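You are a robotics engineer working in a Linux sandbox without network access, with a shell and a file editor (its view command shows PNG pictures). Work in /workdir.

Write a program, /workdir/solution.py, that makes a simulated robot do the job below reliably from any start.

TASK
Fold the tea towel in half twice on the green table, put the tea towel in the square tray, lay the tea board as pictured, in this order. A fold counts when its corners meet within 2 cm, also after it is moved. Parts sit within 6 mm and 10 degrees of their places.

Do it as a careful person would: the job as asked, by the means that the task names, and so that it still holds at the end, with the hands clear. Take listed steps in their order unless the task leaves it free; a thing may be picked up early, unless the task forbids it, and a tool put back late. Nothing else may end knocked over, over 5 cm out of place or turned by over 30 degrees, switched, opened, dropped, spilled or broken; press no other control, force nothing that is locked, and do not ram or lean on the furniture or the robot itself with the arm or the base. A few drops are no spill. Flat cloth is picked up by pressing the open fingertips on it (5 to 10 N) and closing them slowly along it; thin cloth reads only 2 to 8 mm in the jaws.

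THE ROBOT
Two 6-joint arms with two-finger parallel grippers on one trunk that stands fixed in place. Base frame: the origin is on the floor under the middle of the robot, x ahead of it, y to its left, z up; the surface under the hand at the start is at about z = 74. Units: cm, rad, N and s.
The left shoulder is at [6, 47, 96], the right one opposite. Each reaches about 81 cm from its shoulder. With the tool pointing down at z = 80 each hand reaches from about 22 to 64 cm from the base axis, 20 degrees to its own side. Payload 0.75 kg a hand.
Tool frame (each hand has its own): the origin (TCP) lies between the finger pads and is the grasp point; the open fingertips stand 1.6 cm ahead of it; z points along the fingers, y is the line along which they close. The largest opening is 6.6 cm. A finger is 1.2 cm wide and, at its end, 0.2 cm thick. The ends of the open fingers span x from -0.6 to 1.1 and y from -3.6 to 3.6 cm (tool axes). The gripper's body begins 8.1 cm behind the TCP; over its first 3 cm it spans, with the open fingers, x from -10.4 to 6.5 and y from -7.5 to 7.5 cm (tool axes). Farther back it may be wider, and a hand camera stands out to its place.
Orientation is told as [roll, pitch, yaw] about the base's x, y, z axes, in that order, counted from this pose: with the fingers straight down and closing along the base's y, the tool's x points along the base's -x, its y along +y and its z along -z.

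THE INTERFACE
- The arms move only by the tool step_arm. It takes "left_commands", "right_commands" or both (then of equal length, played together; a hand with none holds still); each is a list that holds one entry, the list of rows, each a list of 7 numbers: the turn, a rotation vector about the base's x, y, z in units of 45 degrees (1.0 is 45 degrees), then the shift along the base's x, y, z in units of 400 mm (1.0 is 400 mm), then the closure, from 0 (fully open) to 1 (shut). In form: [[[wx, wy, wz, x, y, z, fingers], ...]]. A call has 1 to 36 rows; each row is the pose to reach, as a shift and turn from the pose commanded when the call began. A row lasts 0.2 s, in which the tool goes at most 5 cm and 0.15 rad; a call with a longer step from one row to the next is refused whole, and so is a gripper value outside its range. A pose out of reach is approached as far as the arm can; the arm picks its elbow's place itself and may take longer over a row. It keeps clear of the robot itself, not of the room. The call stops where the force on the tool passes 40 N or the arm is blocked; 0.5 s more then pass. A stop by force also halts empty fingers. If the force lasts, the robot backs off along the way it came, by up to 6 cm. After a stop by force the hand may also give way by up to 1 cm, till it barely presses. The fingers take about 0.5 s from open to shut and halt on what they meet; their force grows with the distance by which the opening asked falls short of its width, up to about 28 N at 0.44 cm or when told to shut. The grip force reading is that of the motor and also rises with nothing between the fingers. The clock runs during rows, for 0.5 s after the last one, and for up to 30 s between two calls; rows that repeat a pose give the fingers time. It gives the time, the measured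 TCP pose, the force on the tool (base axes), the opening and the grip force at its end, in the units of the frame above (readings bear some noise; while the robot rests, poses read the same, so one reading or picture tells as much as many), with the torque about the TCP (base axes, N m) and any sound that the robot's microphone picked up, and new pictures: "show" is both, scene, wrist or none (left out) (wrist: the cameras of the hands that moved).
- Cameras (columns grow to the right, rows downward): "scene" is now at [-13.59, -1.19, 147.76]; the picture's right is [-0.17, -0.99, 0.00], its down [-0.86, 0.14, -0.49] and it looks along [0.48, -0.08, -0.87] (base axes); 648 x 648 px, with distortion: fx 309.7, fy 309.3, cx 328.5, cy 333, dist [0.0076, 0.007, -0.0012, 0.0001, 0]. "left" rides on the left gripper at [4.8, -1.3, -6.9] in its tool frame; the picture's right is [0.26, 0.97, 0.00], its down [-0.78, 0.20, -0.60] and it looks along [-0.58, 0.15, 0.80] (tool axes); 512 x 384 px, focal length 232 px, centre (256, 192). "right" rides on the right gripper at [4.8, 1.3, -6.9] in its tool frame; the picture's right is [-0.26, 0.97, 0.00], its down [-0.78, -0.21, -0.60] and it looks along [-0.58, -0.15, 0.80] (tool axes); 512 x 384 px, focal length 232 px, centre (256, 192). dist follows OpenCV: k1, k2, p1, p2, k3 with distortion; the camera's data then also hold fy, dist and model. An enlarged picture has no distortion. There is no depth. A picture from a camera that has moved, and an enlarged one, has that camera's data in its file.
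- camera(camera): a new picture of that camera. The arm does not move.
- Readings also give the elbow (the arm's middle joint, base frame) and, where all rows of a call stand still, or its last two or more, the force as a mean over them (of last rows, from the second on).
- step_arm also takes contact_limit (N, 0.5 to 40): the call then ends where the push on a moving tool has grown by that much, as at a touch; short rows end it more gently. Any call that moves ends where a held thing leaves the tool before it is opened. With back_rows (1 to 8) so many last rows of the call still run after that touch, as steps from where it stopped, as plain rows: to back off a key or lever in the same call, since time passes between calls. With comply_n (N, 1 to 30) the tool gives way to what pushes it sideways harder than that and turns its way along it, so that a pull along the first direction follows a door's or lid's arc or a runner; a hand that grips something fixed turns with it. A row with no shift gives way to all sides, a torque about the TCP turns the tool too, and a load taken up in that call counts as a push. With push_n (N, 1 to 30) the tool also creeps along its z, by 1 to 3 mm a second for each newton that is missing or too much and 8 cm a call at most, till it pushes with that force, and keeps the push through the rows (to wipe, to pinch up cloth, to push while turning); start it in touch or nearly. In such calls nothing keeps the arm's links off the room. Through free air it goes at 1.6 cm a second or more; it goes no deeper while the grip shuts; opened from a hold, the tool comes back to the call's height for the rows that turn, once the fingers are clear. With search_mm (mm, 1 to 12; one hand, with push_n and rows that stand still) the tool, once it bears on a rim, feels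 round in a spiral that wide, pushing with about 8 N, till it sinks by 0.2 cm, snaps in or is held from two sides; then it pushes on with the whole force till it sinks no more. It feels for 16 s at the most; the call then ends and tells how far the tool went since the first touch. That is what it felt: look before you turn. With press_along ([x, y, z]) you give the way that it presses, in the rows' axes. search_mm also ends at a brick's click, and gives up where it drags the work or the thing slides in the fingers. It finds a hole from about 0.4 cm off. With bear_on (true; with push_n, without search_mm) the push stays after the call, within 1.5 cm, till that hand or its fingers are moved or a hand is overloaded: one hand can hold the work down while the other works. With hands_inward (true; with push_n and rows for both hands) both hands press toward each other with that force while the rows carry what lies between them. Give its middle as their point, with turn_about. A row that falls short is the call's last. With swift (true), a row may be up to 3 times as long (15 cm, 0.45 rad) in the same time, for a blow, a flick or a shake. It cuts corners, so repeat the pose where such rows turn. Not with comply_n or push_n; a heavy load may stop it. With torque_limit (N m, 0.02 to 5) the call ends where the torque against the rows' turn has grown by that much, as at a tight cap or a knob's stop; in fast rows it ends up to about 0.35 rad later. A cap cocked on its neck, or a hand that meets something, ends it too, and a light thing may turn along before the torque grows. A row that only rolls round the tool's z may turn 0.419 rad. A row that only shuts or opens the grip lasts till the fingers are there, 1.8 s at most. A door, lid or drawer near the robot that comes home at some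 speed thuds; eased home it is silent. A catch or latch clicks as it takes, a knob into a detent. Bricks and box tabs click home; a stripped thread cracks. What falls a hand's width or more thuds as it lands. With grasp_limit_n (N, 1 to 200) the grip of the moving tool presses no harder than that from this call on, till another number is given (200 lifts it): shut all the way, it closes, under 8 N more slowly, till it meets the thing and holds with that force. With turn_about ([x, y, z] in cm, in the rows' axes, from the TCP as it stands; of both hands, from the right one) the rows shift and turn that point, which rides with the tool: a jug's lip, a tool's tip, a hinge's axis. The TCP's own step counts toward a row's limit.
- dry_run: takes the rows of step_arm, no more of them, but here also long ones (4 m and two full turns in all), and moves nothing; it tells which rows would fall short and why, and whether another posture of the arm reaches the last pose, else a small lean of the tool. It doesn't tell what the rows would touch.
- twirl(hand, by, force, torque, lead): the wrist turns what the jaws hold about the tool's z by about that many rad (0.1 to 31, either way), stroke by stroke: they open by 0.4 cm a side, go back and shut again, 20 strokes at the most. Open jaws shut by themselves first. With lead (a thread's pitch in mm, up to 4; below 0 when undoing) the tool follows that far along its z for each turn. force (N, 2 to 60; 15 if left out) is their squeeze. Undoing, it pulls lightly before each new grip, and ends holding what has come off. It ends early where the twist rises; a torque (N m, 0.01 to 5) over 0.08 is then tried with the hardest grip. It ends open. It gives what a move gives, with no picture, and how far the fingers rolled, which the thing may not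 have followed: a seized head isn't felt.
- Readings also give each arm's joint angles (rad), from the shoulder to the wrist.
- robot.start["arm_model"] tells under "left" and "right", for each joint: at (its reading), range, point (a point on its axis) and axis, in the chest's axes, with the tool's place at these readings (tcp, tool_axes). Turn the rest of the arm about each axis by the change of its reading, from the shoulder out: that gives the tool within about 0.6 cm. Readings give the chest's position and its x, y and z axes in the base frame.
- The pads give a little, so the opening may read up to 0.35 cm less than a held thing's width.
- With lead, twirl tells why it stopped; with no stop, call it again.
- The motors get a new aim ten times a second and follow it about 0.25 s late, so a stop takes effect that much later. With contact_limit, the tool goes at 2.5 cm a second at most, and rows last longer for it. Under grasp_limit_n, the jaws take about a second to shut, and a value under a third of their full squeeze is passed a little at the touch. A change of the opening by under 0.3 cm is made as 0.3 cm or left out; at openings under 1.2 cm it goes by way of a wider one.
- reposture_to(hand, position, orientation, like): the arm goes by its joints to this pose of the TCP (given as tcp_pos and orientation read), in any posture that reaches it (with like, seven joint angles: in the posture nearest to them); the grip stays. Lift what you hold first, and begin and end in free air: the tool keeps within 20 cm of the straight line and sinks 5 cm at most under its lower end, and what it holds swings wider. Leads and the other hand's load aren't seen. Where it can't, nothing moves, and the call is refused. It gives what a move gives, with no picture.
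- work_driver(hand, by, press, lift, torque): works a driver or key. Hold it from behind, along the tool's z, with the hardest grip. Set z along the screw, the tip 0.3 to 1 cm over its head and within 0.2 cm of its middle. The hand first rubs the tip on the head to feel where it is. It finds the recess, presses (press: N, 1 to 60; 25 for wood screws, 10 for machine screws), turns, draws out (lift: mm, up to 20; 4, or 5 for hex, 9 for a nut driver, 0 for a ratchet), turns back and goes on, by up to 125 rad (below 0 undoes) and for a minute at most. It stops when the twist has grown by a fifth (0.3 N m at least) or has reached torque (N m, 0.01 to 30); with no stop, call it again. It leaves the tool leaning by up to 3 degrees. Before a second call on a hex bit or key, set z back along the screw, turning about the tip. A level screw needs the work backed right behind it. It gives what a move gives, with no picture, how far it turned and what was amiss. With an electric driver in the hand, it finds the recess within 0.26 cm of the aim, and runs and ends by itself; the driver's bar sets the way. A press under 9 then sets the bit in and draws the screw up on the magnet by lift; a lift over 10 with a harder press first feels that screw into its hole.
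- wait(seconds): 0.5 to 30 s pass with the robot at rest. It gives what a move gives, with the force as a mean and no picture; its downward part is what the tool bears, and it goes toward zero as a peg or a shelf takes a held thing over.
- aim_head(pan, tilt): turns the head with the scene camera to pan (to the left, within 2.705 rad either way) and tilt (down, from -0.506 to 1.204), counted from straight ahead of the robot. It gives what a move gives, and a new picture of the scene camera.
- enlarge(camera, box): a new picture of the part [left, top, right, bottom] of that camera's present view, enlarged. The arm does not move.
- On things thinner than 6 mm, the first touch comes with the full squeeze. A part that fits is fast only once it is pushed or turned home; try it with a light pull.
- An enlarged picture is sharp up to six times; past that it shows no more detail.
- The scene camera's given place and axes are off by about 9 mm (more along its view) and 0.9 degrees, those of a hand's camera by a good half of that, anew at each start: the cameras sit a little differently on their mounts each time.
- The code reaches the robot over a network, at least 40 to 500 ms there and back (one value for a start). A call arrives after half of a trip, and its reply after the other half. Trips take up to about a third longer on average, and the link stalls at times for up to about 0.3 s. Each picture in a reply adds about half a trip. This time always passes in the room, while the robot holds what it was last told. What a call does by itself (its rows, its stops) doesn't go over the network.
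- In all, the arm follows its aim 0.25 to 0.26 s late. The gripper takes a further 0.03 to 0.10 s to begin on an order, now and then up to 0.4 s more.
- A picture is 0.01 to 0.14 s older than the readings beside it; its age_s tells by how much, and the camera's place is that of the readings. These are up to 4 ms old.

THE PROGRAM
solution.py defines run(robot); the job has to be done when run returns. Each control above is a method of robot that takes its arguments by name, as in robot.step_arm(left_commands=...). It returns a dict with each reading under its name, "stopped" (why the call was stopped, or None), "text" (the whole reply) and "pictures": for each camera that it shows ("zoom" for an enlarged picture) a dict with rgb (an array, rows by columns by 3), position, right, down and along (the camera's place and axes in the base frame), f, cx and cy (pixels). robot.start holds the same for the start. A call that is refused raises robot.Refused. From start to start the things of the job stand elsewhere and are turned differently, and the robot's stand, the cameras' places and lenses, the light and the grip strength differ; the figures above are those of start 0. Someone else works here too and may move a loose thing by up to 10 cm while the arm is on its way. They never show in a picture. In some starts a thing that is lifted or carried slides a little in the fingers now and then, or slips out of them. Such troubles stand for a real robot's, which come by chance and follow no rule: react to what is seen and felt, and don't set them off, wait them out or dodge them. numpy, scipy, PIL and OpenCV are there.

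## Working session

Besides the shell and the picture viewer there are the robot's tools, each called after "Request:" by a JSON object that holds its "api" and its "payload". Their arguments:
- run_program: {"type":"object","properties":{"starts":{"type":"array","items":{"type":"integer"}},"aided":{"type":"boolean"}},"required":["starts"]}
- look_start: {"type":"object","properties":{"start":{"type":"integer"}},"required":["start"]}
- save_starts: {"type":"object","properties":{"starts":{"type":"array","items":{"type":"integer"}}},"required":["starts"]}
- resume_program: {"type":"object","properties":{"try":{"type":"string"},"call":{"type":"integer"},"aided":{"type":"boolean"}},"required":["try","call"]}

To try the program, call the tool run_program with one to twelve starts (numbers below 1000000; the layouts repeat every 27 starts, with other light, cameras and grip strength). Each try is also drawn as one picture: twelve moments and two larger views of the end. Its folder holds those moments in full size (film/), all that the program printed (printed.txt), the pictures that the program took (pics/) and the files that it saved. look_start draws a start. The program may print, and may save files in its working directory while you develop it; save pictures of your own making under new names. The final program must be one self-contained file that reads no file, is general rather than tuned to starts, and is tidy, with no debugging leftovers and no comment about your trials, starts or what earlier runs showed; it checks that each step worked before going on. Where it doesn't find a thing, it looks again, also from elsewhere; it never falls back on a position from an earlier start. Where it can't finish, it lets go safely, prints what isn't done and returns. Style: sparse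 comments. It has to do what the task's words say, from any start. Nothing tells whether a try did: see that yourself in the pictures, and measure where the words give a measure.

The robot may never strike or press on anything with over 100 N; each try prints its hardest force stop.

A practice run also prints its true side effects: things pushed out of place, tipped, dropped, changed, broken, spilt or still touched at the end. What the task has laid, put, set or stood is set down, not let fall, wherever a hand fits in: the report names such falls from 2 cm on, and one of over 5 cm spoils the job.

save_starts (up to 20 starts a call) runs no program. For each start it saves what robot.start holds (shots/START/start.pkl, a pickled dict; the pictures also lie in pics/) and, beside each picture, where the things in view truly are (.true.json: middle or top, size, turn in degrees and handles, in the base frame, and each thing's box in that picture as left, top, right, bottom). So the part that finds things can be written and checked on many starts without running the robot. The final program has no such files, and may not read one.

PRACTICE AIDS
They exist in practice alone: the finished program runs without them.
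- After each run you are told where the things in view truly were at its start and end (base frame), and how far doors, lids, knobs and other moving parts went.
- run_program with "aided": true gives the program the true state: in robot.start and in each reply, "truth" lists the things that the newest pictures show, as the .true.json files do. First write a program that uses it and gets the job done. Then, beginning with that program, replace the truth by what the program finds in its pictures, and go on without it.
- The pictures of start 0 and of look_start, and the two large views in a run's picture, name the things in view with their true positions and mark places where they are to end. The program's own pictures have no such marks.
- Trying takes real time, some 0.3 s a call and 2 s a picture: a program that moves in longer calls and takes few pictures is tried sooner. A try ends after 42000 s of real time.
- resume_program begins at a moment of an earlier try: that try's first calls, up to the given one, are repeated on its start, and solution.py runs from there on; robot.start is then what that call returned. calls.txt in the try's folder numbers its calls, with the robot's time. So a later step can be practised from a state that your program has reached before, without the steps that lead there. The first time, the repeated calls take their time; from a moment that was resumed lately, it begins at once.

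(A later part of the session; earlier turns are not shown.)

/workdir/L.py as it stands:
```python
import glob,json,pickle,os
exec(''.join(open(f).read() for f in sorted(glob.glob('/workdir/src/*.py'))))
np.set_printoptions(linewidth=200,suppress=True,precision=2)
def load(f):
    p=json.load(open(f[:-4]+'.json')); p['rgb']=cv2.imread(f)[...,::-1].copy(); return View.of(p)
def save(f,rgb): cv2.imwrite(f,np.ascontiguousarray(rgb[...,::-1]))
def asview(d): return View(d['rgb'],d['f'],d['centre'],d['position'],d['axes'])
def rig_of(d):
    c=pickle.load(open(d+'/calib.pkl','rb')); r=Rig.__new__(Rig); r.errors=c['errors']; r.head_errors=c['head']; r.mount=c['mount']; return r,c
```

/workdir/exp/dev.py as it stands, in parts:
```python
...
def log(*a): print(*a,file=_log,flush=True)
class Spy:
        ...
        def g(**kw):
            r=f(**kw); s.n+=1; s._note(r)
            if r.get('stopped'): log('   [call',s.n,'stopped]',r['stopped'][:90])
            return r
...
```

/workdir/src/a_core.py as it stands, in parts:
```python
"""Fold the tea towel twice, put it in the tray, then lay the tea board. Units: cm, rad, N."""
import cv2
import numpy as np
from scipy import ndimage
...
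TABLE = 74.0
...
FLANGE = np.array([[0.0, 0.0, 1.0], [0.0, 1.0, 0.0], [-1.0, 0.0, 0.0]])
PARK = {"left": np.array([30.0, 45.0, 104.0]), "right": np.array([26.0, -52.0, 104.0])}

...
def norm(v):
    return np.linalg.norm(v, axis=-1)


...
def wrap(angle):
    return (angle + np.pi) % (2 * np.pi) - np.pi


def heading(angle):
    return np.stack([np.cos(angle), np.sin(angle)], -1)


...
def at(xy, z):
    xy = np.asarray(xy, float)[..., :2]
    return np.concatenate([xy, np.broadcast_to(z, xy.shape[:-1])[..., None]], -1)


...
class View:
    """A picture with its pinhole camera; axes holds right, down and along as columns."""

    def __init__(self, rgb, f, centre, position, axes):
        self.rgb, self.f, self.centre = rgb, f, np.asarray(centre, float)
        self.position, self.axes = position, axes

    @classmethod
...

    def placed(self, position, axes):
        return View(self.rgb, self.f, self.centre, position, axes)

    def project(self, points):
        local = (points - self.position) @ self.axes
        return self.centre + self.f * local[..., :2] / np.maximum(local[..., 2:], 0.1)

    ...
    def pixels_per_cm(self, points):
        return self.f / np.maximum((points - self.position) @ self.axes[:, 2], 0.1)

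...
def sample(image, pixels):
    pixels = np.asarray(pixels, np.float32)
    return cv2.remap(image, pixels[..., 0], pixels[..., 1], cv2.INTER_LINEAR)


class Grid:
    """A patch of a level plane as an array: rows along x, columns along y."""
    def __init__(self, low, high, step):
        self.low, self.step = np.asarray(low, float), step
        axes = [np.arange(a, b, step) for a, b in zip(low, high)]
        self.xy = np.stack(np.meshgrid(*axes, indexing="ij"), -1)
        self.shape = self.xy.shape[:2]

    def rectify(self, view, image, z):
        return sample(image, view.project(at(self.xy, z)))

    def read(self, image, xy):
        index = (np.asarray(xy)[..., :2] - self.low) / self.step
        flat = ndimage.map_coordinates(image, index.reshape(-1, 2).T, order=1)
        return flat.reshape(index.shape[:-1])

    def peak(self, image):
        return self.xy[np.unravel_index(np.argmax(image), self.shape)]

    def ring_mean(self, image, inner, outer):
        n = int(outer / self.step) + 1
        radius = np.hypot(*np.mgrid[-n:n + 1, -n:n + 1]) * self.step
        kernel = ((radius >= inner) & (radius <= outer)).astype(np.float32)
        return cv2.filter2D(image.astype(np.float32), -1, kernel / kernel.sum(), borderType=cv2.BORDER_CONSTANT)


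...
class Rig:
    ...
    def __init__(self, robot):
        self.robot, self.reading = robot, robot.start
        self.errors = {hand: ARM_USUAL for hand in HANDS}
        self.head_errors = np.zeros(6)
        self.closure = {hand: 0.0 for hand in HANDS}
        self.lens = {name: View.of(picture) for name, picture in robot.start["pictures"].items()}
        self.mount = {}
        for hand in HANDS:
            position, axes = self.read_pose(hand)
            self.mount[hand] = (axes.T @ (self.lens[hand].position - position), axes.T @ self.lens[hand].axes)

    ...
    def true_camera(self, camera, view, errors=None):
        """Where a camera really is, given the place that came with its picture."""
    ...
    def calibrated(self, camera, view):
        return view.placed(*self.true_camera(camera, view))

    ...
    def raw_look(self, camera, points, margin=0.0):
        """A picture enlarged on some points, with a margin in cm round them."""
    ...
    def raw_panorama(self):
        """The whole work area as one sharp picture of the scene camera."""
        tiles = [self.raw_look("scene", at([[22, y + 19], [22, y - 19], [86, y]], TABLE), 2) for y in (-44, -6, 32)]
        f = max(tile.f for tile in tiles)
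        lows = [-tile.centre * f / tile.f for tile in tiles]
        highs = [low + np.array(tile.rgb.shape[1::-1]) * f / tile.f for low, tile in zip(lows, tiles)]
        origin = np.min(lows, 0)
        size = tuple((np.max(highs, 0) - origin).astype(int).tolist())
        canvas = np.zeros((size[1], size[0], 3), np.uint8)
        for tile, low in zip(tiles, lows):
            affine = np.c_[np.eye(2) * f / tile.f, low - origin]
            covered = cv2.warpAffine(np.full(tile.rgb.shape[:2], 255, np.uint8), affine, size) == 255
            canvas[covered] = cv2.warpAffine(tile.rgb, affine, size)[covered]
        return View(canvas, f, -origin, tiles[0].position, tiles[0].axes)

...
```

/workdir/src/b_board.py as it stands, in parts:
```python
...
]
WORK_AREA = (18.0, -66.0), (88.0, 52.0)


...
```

View /workdir/pics/a.png

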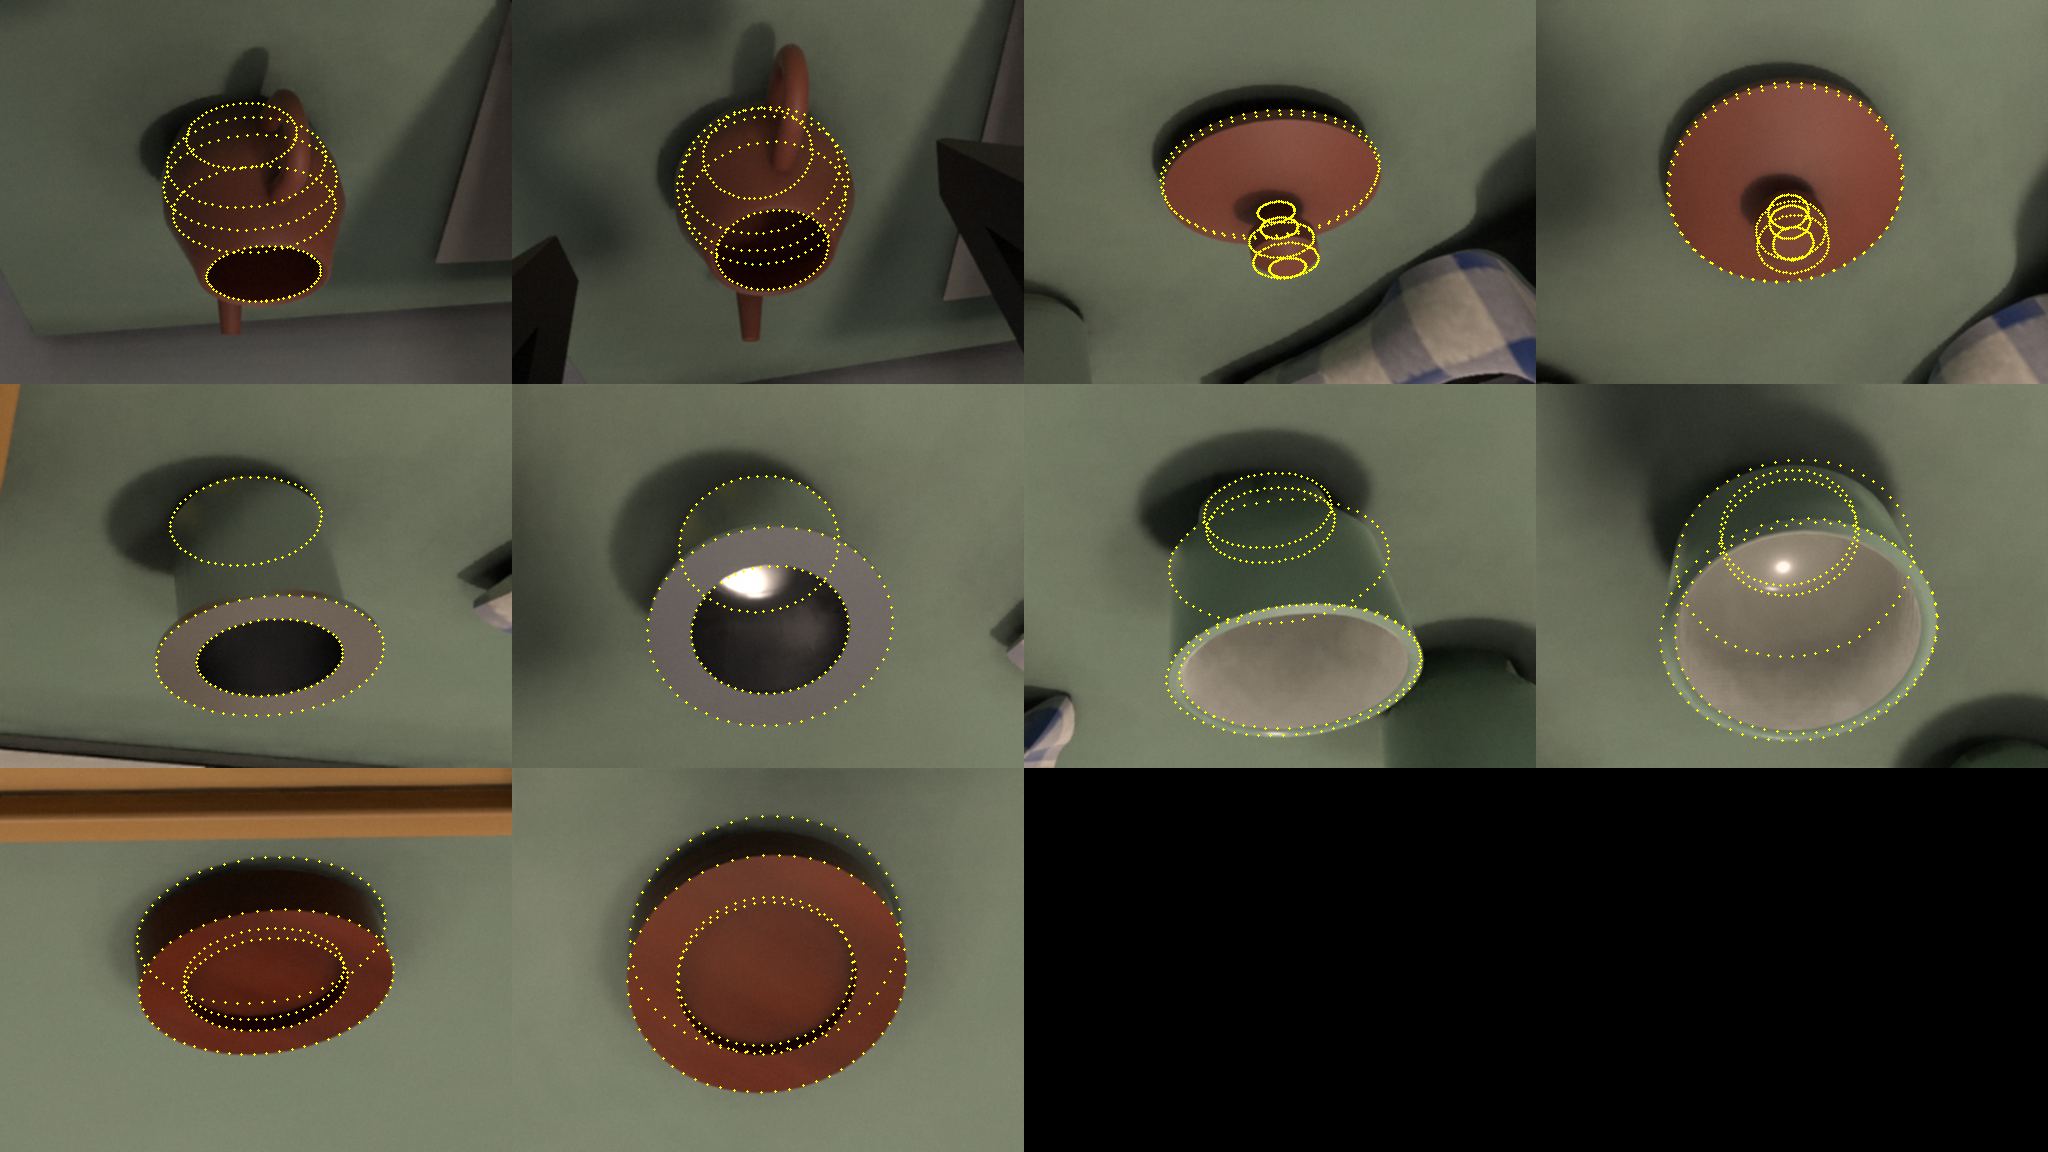

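```bash
cd /workdir
cat > col.py <<'E'
from L import *
D=sorted(glob.glob('runs/008_*'))+['runs/009_start25']
G=Grid(*WORK_AREA,0.25); ims=[]
for d in D:
    rig,c=rig_of(d); v=rig.calibrated('scene',asview(c['pano'])); T=c['truth']
    tb=[t for t in T if 'tea board' in t['name']][0]; off=c['board'][:2]-tb['centre'][:2]
    im=cv2.GaussianBlur(v.rgb.astype(np.float32),(0,0),1)+2
    top=G.rectify(v,im,TABLE); core=top[40:200,120:360].reshape(-1,3); g=np.median(core[(core[:,1]>core[:,0])&(core[:,1]>core[:,2])],0)
    L=np.log(im/g); F=np.stack([L[...,0]-L[...,1],L[...,2]-L[...,1],L[...,1]],-1)
    def ring(n,r0,r1,h):
        out=[]
        for t in T:
            if t['name']==n:
                P=at(t['centre'][:2]+off+np.linspace(r0,r1,4)[:,None,None]*heading(np.linspace(0,6.2,30)),74+h); out.append(sample(F,v.project(P)).reshape(-1,3))
        return np.median(np.vstack(out),0)
    print(d[9:].ljust(8),g.round(),'stand',ring('cup stand',2,2.6,1.15),'lid',ring('clay lid',1.5,2.2,.8),'potin',ring('small clay pot',0,1.7,5.6),'cup',ring('celadon cup',0,2.2,4),'hole',ring('steel infuser',0,1.3,3.5),'fl',ring('steel infuser',1.7,2.2,3.5),'wood',ring('bamboo tea board',7,8,1.6))
    ims.append(np.clip(top/g*[110,135,115],0,255).astype(np.uint8)[::-1,::-1])
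save('pics/a.png',np.vstack([np.hstack(ims[i:i+3]) for i in range(0,12,3)]))
E
python3 col.py
```

```text
start1   [ 96. 112. 100.] stand [ 0.88 -0.22 -1.03] lid [ 0.64 -0.06 -0.58] potin [ 0.97 -0.23 -2.16] cup [0.12 0.04 0.05] hole [ 0.11  0.14 -1.09] fl [ 0.1   0.14 -0.38] wood [ 0.41 -0.42 -0.18]
start10  [84. 96. 84.] stand [ 0.86 -0.22 -0.99] lid [ 0.65 -0.07 -0.6 ] potin [ 1.01 -0.31 -2.12] cup [0.12 0.04 0.03] hole [ 0.12  0.13 -1.02] fl [ 0.16  0.07 -0.16] wood [ 0.41 -0.42 -0.08]
start11  [108. 119. 102.] stand [ 0.86 -0.22 -1.01] lid [ 0.66 -0.06 -0.62] potin [ 0.99 -0.24 -2.28] cup [ 0.13  0.04 -0.01] hole [ 0.12  0.14 -1.18] fl [ 0.1   0.15 -0.45] wood [ 0.41 -0.42 -0.18]
start12  [104. 117. 103.] stand [ 0.86 -0.21 -0.97] lid [ 0.66 -0.06 -0.59] potin [ 0.99 -0.26 -2.18] cup [0.13 0.04 0.02] hole [ 0.13  0.15 -1.1 ] fl [ 0.14  0.11 -0.3 ] wood [ 0.42 -0.41 -0.14]
start13  [ 93. 103.  89.] stand [ 0.88 -0.22 -1.05] lid [ 0.16  0.09 -0.06] potin [ 0.92 -0.21 -2.02] cup [0.13 0.04 0.03] hole [ 0.12  0.14 -0.96] fl [ 0.1   0.14 -0.22] wood [ 0.41 -0.42 -0.1 ]
start15  [108. 124. 104.] stand [ 0.84 -0.21 -0.97] lid [ 0.66 -0.06 -0.57] potin [ 0.87 -0.29 -2.12] cup [ 0.13  0.04 -0.  ] hole [ 0.13  0.13 -1.21] fl [ 0.16  0.07 -0.34] wood [ 0.41 -0.42 -0.16]
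start17  [ 93. 110.  95.] stand [ 0.84 -0.2  -0.95] lid [ 0.65 -0.06 -0.53] potin [ 0.95 -0.26 -2.12] cup [0.13 0.04 0.01] hole [ 0.11  0.15 -1.  ] fl [ 0.13  0.1  -0.26] wood [ 0.41 -0.42 -0.12]
start19  [111. 125. 109.] stand [ 0.87 -0.23 -1.07] lid [ 0.65 -0.05 -0.56] potin [ 0.99 -0.23 -2.26] cup [0.13 0.04 0.05] hole [ 0.13  0.15 -1.17] fl [ 0.16  0.08 -0.26] wood [ 0.41 -0.42 -0.22]
start20  [115. 140. 132.] stand [ 0.84 -0.18 -0.95] lid [ 0.64 -0.06 -0.61] potin [ 0.93 -0.23 -2.25] cup [ 0.13  0.04 -0.05] hole [ 0.11  0.15 -1.31] fl [ 0.13  0.11 -0.41] wood [ 0.41 -0.41 -0.19]
start22  [ 95. 113. 101.] stand [ 0.88 -0.22 -1.05] lid [ 0.67 -0.08 -0.72] potin [ 1.03 -0.18 -2.36] cup [ 0.13  0.04 -0.02] hole [ 0.11  0.15 -1.24] fl [ 0.1   0.15 -0.51] wood [ 0.42 -0.42 -0.28]
start4   [ 94. 104.  89.] stand [ 0.83 -0.19 -0.9 ] lid [ 0.64 -0.06 -0.53] potin [ 0.93 -0.21 -2.  ] cup [0.12 0.04 0.06] hole [ 0.11  0.14 -1.1 ] fl [ 0.09  0.16 -0.44] wood [ 0.41 -0.41 -0.03]
start7   [109. 132. 126.] stand [ 0.8  -0.16 -0.89] lid [ 0.65 -0.06 -0.64] potin [ 0.89 -0.18 -2.09] cup [0.12 0.04 0.03] hole [ 0.11  0.15 -1.17] fl [ 0.09  0.15 -0.52] wood [ 0.4  -0.4  -0.06]
start25  [108. 121. 104.] stand [ 0.89 -0.23 -1.04] lid [ 0.66 -0.06 -0.61] potin [ 1.   -0.2  -2.39] cup [0.13 0.04 0.  ] hole [ 0.12  0.15 -1.26] fl [ 0.11  0.14 -0.48] wood [ 0.41 -0.42 -0.23]
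```

View /workdir/pics/a.png

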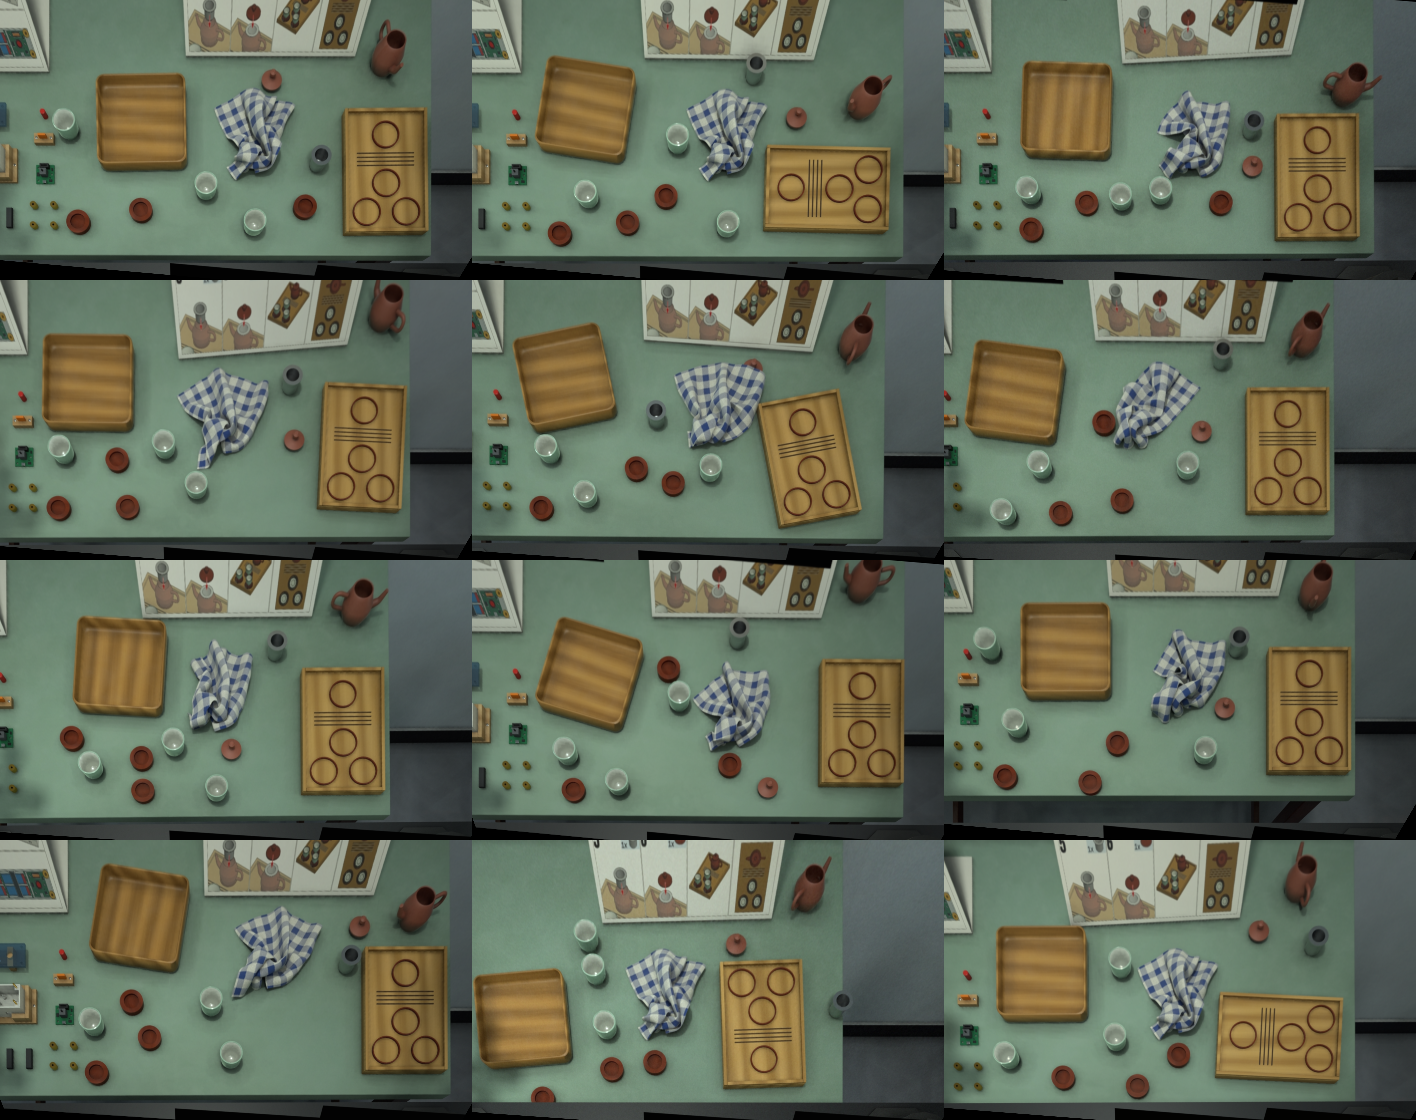

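```bash
cd /workdir && cat > potp.py <<'E'
from L import *
ims=[]
for s in (11,17,19):
    rig,c=rig_of(f'runs/008_start{s}'); v=rig.calibrated('scene',asview(c['pano'])); T=c['truth']
    tb=[t for t in T if 'tea board' in t['name']][0]; off=c['board'][:2]-tb['centre'][:2]
    p=[t for t in T if 'pot' in t['name']][0]; yaw=np.radians(p['yaw']); print(p['yaw'])
    r,h=np.meshgrid(np.arange(-7.5,7.5,.025),np.arange(8,-3,-.025))
    im=sample(v.rgb,v.project(at(p['centre'][:2]+off+r[...,None]*heading(yaw),74+h))); im=np.clip(im*1.8,0,255).astype(np.uint8)
    for k in range(-7,8): im[:,int((k+7.5)*40)]=(255,255,0) if k==0 else (200,200,200)
    for k in range(0,8): im[int((8-k)*40)]=(255,255,0) if k==0 else (200,200,200)
    ims.append(im)
save('pics/a.png',np.hstack(ims))
E
python3 potp.py
```

```text
83.0
90.0
-89.0
```

View /workdir/pics/a.png

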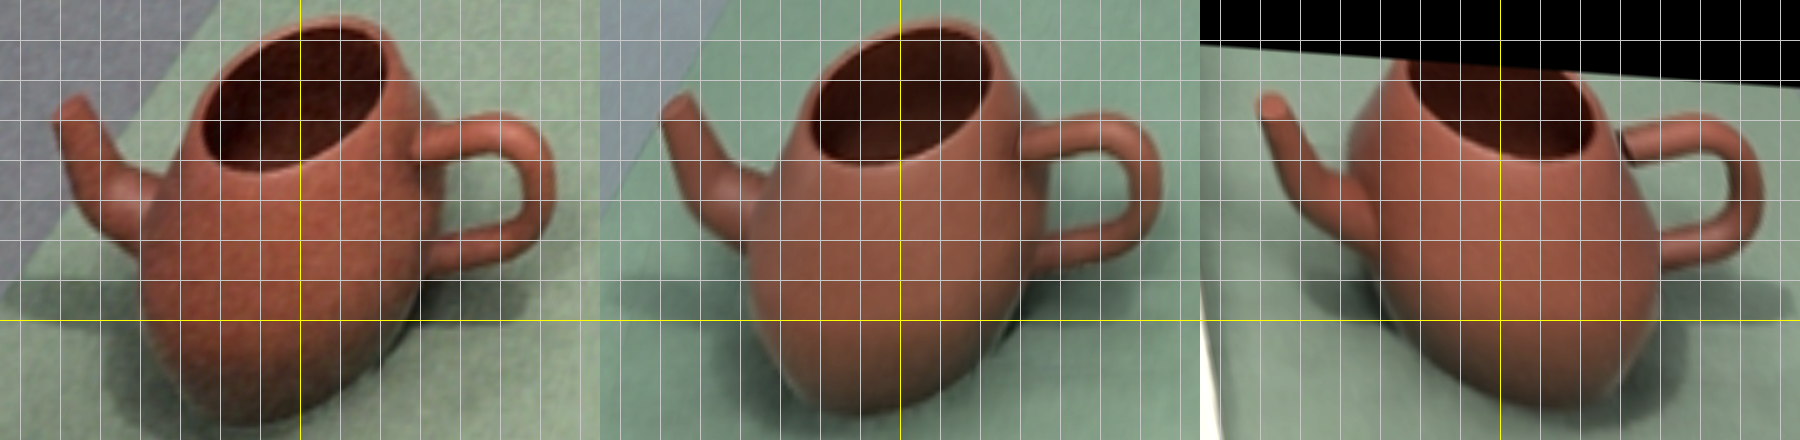

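```bash
cd /workdir && python3 - <<'E'
s=open('src/a_core.py').read()
s=s.replace('''    def __init__(self, rgb, f, centre, position, axes):
        self.rgb, self.f, self.centre = rgb, f, np.asarray(centre, float)
        self.position, self.axes = position, axes
''','''    def __init__(self, rgb, f, centre, position, axes, green=None):
        self.rgb, self.f, self.centre = rgb, f, np.asarray(centre, float)
        self.position, self.axes, self.green = position, axes, green
''')
s=s.replace('''    def placed(self, position, axes):
        return View(self.rgb, self.f, self.centre, position, axes)
''','''    def placed(self, position, axes, green=None):
        return View(self.rgb, self.f, self.centre, position, axes, green)

    def table_colour(self):
        colours = Grid(*WORK_AREA, 0.5).rectify(self, self.rgb, TABLE).reshape(-1, 3).astype(np.float32)
        red, green, blue = colours.T
        return np.median(colours[(2 * green > 1.06 * (red + blue)) & (green > 0.95 * red) & (green > 40)], 0) + 2

    @cached_property
    def levels(self):
        """Log colours, with the green table at zero."""
        return np.log((cv2.GaussianBlur(self.rgb.astype(np.float32), (0, 0), 1.0) + 2) / self.green)

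    @cached_property
    def tones(self):
        light = self.levels[..., 1]
        red, blue = self.levels[..., 0] - light, self.levels[..., 2] - light
        grey = (red > 0.06) & (red < 0.3) & (blue > -0.08) & (blue < 0.3)
        clay = (red > 0.4) & (red + blue > 0.33)
        masks = {"green": np.hypot(red, blue) < 0.085, "clay": clay, "dark clay": clay & (light < -1.45),
                 "wood": (blue < -0.25) & (np.abs(red + blue) < 0.2), "grey": grey, "white": grey & (light > -0.45),
                 "dark": (light < -0.7) & (red < 0.35), "blue": blue - red > 0.25, "seen": self.rgb.max(-1) > 0}
        return {name: mask.astype(np.float32) for name, mask in masks.items()}
''')
s=s.replace("import cv2\nimport numpy","from functools import cached_property\n\nimport cv2\nimport numpy")
s=s.replace('''PARK = {''','''WORK_AREA = (16.0, -70.0), (90.0, 56.0)
PARK = {''')
s=s.replace('''        self.mount = {}
''','''        self.green = {name: view.table_colour() for name, view in self.lens.items()}
        self.mount = {}
''')
s=s.replace("return view.placed(*self.true_camera(camera, view))","return view.placed(*self.true_camera(camera, view), self.green[camera])")
s=s.replace('''        tiles = [self.raw_look("scene", at([[22, y + 19], [22, y - 19], [86, y]], TABLE), 2) for y in (-44, -6, 32)]''','''        tiles = [self.raw_look("scene", at([[21, y + 19], [21, y - 19], [96, y]], TABLE), 2) for y in (-44, -6, 32)]''')
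open('src/a_core.py','w').write(s)
s=open('src/b_board.py').read()
s=s.replace("WORK_AREA = (18.0, -66.0), (88.0, 52.0)\n","")
open('src/b_board.py','w').write(s)
s=open('L.py').read()
s=s.replace("r.mount=c['mount']; return r,c","r.mount=c['mount']; r.green={k:load(d+f'/pics/000_{k}.png').table_colour() for k in ('scene','left','right')}; return r,c")
open('L.py','w').write(s)
E
cat > src/c_things.py <<'E'


# ---------------------------------------------------------------- finding the tea things

@dataclass(frozen=True)
class Kind:
    name: str
    count: int
    radius: float
    height: float
    rims: tuple     # circular edges as (radius, height)
    face: tuple     # what shows inside the first rim, as (tone, inner radius, outer radius)
    tips: float     # height of the fingertips in a grasp
    width: float    # between the fingers in that grasp


STAND = Kind("cup stand", 3, 2.85, 1.15, ((2.85, 1.15), (1.83, 1.15)), (("clay", 0, 2.7),), 0.45, 5.7)
CUP = Kind("cup", 3, 2.7, 4.0, ((2.7, 4.0), (2.42, 4.0)), (("white", 0, 2.3),), 2.2, 5.4)
POT = Kind("pot", 1, 3.4, 5.6, ((2.05, 5.6),), (("dark clay", 0, 1.9), ("clay", 2.05, 2.4)), 4.0, 5.9)
INFUSER = Kind("infuser", 1, 2.4, 3.55, ((2.4, 3.55), (1.54, 3.55)), (("dark", 0, 1.4), ("grey", 1.65, 2.3)), 2.6, 4.8)
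LID = Kind("lid", 1, 2.5, 3.0, ((2.5, 0.7),), (("clay", 0, 2.35),), 1.75, 1.4)
KINDS = (POT, CUP, INFUSER, STAND, LID)
# The centre lines of handle and spout, as (distance from the axis toward the handle, height).
POT_LIMBS = np.array([[3.4, 4.4], [4.2, 4.6], [5.1, 4.75], [5.9, 4.3], [6.15, 3.3], [5.9, 2.4], [5.1, 1.95],
                      [4.2, 1.8], [-3.9, 2.8], [-4.6, 3.2], [-5.0, 3.8], [-5.35, 4.5], [-5.65, 5.1]])


@dataclass(eq=False)
class Thing:
    kind: Kind
    foot: np.ndarray
    yaw: float = 0.0
    proof: float = 0.0


def face_match(view, kind, grid, floor):
    z = floor + kind.rims[0][1]
    return np.min([grid.ring_mean(grid.rectify(view, view.tones[tone], z), inner, outer)
                   for tone, inner, outer in kind.face], 0)


def fit_rims(view, kind, guess, reach):
    """The foot near a guess at which a kind's rims show best, and the share of them that shows."""
    step, n = 0.04, int(reach / 0.04)
    half = n + int(kind.rims[0][0] / step) + 3
    grid = Grid(guess[:2] - half * step, guess[:2] + (half + 0.5) * step, step)
    blur = max(0.7, 0.6 / step / view.pixels_per_cm(guess))
    plane = cv2.GaussianBlur(grid.rectify(view, view.levels, guess[2] + kind.rims[0][1]), (0, 0), blur)
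    slope = np.stack(np.gradient(plane, axis=(0, 1)), -1) * np.hypot(blur, 1.2 / step / view.pixels_per_cm(guess))
    votes = []
    for radius, _ in kind.rims:
        for normal in heading(np.linspace(0, 2 * np.pi, 72, endpoint=False)):
            i, j = np.round(half - n + radius * normal / step).astype(int)
            window = slope[i:i + 2 * n + 1, j:j + 2 * n + 1]
            across, along = norm(window @ normal), norm(window @ [-normal[1], normal[0]])
            edge = np.maximum(across - 2 * along, 0)
            votes.append(edge / (edge + 0.08))
    score = cv2.GaussianBlur(np.mean(votes, 0), (0, 0), 1.0)
    i, j = np.unravel_index(np.argmax(score), score.shape)
    return guess + [(i - n) * step, (j - n) * step, 0], np.mean(np.array(votes)[:, i, j] > 0.25)


def pot_yaw(view, foot):
    yaws = np.radians(np.arange(360.0))
    points = foot + at(POT_LIMBS[:, :1] * heading(yaws)[:, None], POT_LIMBS[:, 1])
    clay = cv2.GaussianBlur(view.tones["clay"], (0, 0), 0.25 * view.pixels_per_cm(foot))
    score = np.minimum(sample(clay, view.project(points)), 0.95).mean(1)
    return yaws[np.argmax(ndimage.gaussian_filter1d(score, 2, mode="wrap"))]


def find(view, kind, low, high, floor):
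    """All things of a kind that stand at a height within a box, the best shown first."""
    grid = Grid(np.subtract(low, 3), np.add(high, 3), 0.2)
    match = cv2.GaussianBlur(face_match(view, kind, grid, floor), (0, 0), 1.5)
    found = []
    while match.max() > 0.5:
        guess = at(grid.peak(match), floor)
        match[norm(grid.xy - guess[:2]) < 2.0] = 0
        foot, proof = fit_rims(view, kind, guess, 1.0)
        if proof > 0.3 and all(norm(foot - other.foot) > 2 for other in found):
            found.append(Thing(kind, foot, pot_yaw(view, foot) if kind is POT else 0.0, proof))
    return sorted(found, key=lambda thing: -thing.proof)
E
sed -i 's/^from functools import cached_property/from dataclasses import dataclass\nfrom functools import cached_property/' src/a_core.py
cat > det.py <<'E'
from L import *
import time
D=sorted(glob.glob('runs/008_*'))+['runs/009_start25']
NAME={STAND:'cup stand',CUP:'celadon cup',POT:'small clay pot',INFUSER:'steel infuser',LID:'clay lid'}
for d in D:
    rig,c=rig_of(d); v=rig.calibrated('scene',asview(c['pano'])); T=c['truth']; t0=time.time()
    tb=[t for t in T if 'tea board' in t['name']][0]; off=c['board'][:2]-tb['centre'][:2]
    print(d,rig.green['scene'],v.table_colour())
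    for k in KINDS:
        F=find(v,k,*WORK_AREA,TABLE); tr=[t for t in T if t['name']==NAME[k]]; out=[]
        for f in F:
            t=min(tr,key=lambda t:norm(t['centre'][:2]+off-f.foot[:2])); e=norm(t['centre'][:2]+off-f.foot[:2])
            out.append(f'{f.proof:.2f}:'+(f'{e:.2f}'+(f' yaw {np.degrees(wrap(f.yaw-np.radians(t["yaw"]))):.0f}' if k is POT else '') if e<1 else 'X'))
        print('   ',k.name,' '.join(out[:7]),end=' |')
    print(round(time.time()-t0,1))
E
python3 det.py
```

```text
runs/008_start1 [ 87. 102.  91.] [ 90. 106.  94.]
    pot 1.00:0.17 yaw -1 |    cup 0.93:0.16 0.91:0.16 0.88:0.18 0.56:X 0.44:X 0.44:X 0.42:X |    infuser 0.89:0.08 0.34:X 0.33:X 0.32:X 0.32:X 0.32:X |    cup stand 1.00:0.14 0.98:0.20 0.96:0.24 0.59:X 0.40:X 0.33:X |    lid 0.97:0.40 0.93:X 0.74:X 0.67:X 0.67:X 0.49:X 0.42:X |41.1
runs/008_start10 [78. 88. 77.] [77. 89. 77.]
    pot 1.00:0.18 yaw 1 |    cup 0.97:0.17 0.94:0.13 0.89:0.16 0.45:X 0.42:X 0.41:X 0.40:X |    infuser 0.97:0.03 0.31:X 0.31:X |    cup stand 1.00:0.22 1.00:0.26 0.99:0.15 0.64:X 0.43:X 0.33:X |    lid 1.00:0.23 0.72:X 0.72:X 0.69:X 0.62:X 0.53:X 0.40:X |36.3
runs/008_start11 [ 98. 108.  93.] [100. 111.  95.]
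    pot 1.00:0.13 yaw 0 |    cup 0.91:0.24 0.90:0.37 0.86:0.27 0.56:X 0.56:X 0.47:X 0.43:X |    infuser 0.97:0.08 0.41:X 0.34:X 0.33:X 0.33:X 0.31:X 0.31:X |    cup stand 0.97:0.28 0.95:0.13 0.92:0.37 0.60:X 0.51:X 0.40:X |    lid 1.00:0.10 0.78:X 0.71:X 0.71:X 0.69:X 0.50:X 0.46:X |30.8
runs/008_start12 [ 95. 106.  93.] [ 98. 109.  96.]
    pot 1.00:0.25 yaw 0 |    cup 0.93:0.05 0.90:0.04 0.89:0.08 0.57:X 0.53:X 0.42:X 0.42:X |    infuser 0.95:0.04 0.33:X 0.33:X 0.32:X 0.31:X |    cup stand 1.00:0.02 0.99:0.02 0.97:0.08 0.60:X 0.53:X 0.35:X 0.33:X |    lid 1.00:0.14 0.76:X 0.71:X 0.71:X 0.56:X 0.49:X 0.49:X |39.1
runs/008_start13 [83. 92. 80.] [85. 94. 81.]
    pot 1.00:0.38 yaw -180 |    cup 0.93:0.23 0.92:0.60 0.92:0.47 0.58:X 0.46:X 0.44:X 0.43:X |    infuser 0.92:0.40 0.35:X 0.33:X 0.32:X 0.31:X 0.31:X 0.31:X |    cup stand 0.99:0.43 0.98:0.47 0.97:0.61 0.44:X 0.32:X |    lid 0.72:X 0.71:X 0.71:X 0.53:X 0.50:X 0.50:X 0.32:X |40.1
runs/008_start15 [ 99. 113.  95.] [101. 117.  98.]
    pot 1.00:0.15 yaw -179 0.46:X 0.42:X 0.32:X |    cup 0.92:0.27 0.91:0.07 0.88:0.25 0.42:X 0.38:X 0.37:X 0.36:X |    infuser 0.90:0.14 0.39:X 0.37:X 0.35:X 0.35:X 0.34:X 0.33:X |    cup stand 0.93:0.22 0.92:0.16 0.92:0.13 0.58:X 0.46:X 0.35:X 0.32:X |    lid 1.00:0.14 0.75:X 0.69:X 0.69:X 0.64:X 0.53:X 0.38:X |39.2
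runs/008_start17 [ 88. 103.  89.] [ 89. 106.  91.]
    pot 1.00:0.05 yaw 0 0.40:X 0.39:X 0.31:X |    cup 0.94:0.37 0.93:0.53 0.88:0.31 0.44:X 0.40:X 0.40:X 0.40:X |    infuser 0.94:0.23 0.34:X 0.34:X 0.34:X 0.33:X 0.31:X 0.31:X |    cup stand 0.99:0.46 0.99:0.42 0.97:0.56 0.56:X 0.53:X 0.46:X 0.33:X |    lid 1.00:0.13 0.72:X 0.71:X 0.71:X 0.65:X 0.57:X 0.53:X |41.8
runs/008_start19 [100. 112.  97.] [106. 119. 103.]
    pot 0.65:0.03 yaw 0 |    cup 0.89:0.37 0.88:0.49 0.87:0.40 0.50:X 0.42:X 0.41:X 0.40:X |    infuser 0.89:0.21 0.35:X 0.34:X 0.31:X 0.31:X |    cup stand 0.98:0.37 0.98:0.25 0.94:0.50 0.52:X 0.38:X 0.35:X 0.35:X |    lid 1.00:0.21 0.75:X 0.74:X 0.72:X 0.50:X 0.44:X 0.36:X |36.2
runs/008_start20 [104. 126. 118.] [108. 132. 123.]
    pot 1.00:0.28 yaw -1 0.35:X |    cup 0.94:0.04 0.90:0.06 0.82:0.02 0.47:X 0.46:X 0.42:X 0.42:X |    infuser 0.95:0.09 0.38:X 0.38:X 0.36:X 0.35:X 0.31:X |    cup stand 0.99:0.03 0.99:0.02 0.95:0.07 0.55:X 0.36:X |    lid 1.00:0.16 0.74:X 0.69:X 0.68:X 0.64:X 0.49:X 0.38:X |32.0
runs/008_start22 [84. 98. 88.] [ 88. 104.  93.]
    pot 1.00:0.24 yaw 1 |    cup 0.97:0.13 0.94:0.17 0.89:0.25 0.57:X 0.50:X 0.45:X 0.42:X |    infuser 0.95:0.07 0.40:X 0.38:X 0.37:X |    cup stand 0.98:0.15 0.97:0.23 0.95:0.19 0.63:X 0.52:X 0.32:X |    lid 0.92:X 0.90:0.20 0.72:X 0.67:X 0.67:X 0.46:X 0.35:X |32.2
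runs/008_start4 [88. 98. 84.] [ 91. 101.  87.]
    pot 1.00:0.23 yaw -179 0.42:X 0.38:X 0.38:X 0.36:X 0.33:X 0.31:X |    cup 0.88:0.09 0.88:0.04 0.88:0.10 0.54:X 0.48:X 0.44:X 0.40:X |    infuser 0.88:0.04 0.34:X 0.33:X 0.31:X 0.31:X 0.31:X 0.31:X |    cup stand 0.96:0.05 0.93:0.13 0.62:0.11 0.58:X 0.41:X 0.37:X 0.35:X |    lid 1.00:0.28 0.78:X 0.74:X 0.57:X 0.51:X 0.42:X 0.42:X |45.4
runs/008_start7 [ 99. 118. 113.] [103. 124. 119.]
    pot 1.00:0.30 yaw 0 |    cup 0.91:0.14 0.91:0.17 0.86:0.24 0.46:X 0.45:X 0.44:X 0.42:X |    infuser 0.95:0.12 0.31:X 0.31:X |    cup stand 0.99:0.14 0.98:0.11 0.97:0.22 0.62:X 0.41:X 0.38:X |    lid 1.00:0.19 0.74:X 0.69:X 0.69:X 0.53:X 0.44:X 0.39:X |46.1
runs/009_start25 [ 99. 111.  95.] [101. 114.  97.]
    pot 1.00:0.19 yaw -180 |    cup 0.91:0.05 0.89:0.06 0.88:0.08 0.59:X 0.48:X 0.48:X 0.45:X |    infuser 0.94:0.04 0.42:X 0.40:X 0.35:X 0.34:X 0.33:X 0.33:X |    cup stand 1.00:0.17 0.99:0.09 0.98:0.10 0.52:X 0.42:X 0.31:X |    lid 1.00:0.26 0.69:X 0.69:X 0.69:X 0.53:X 0.38:X 0.38:X |31.3
```

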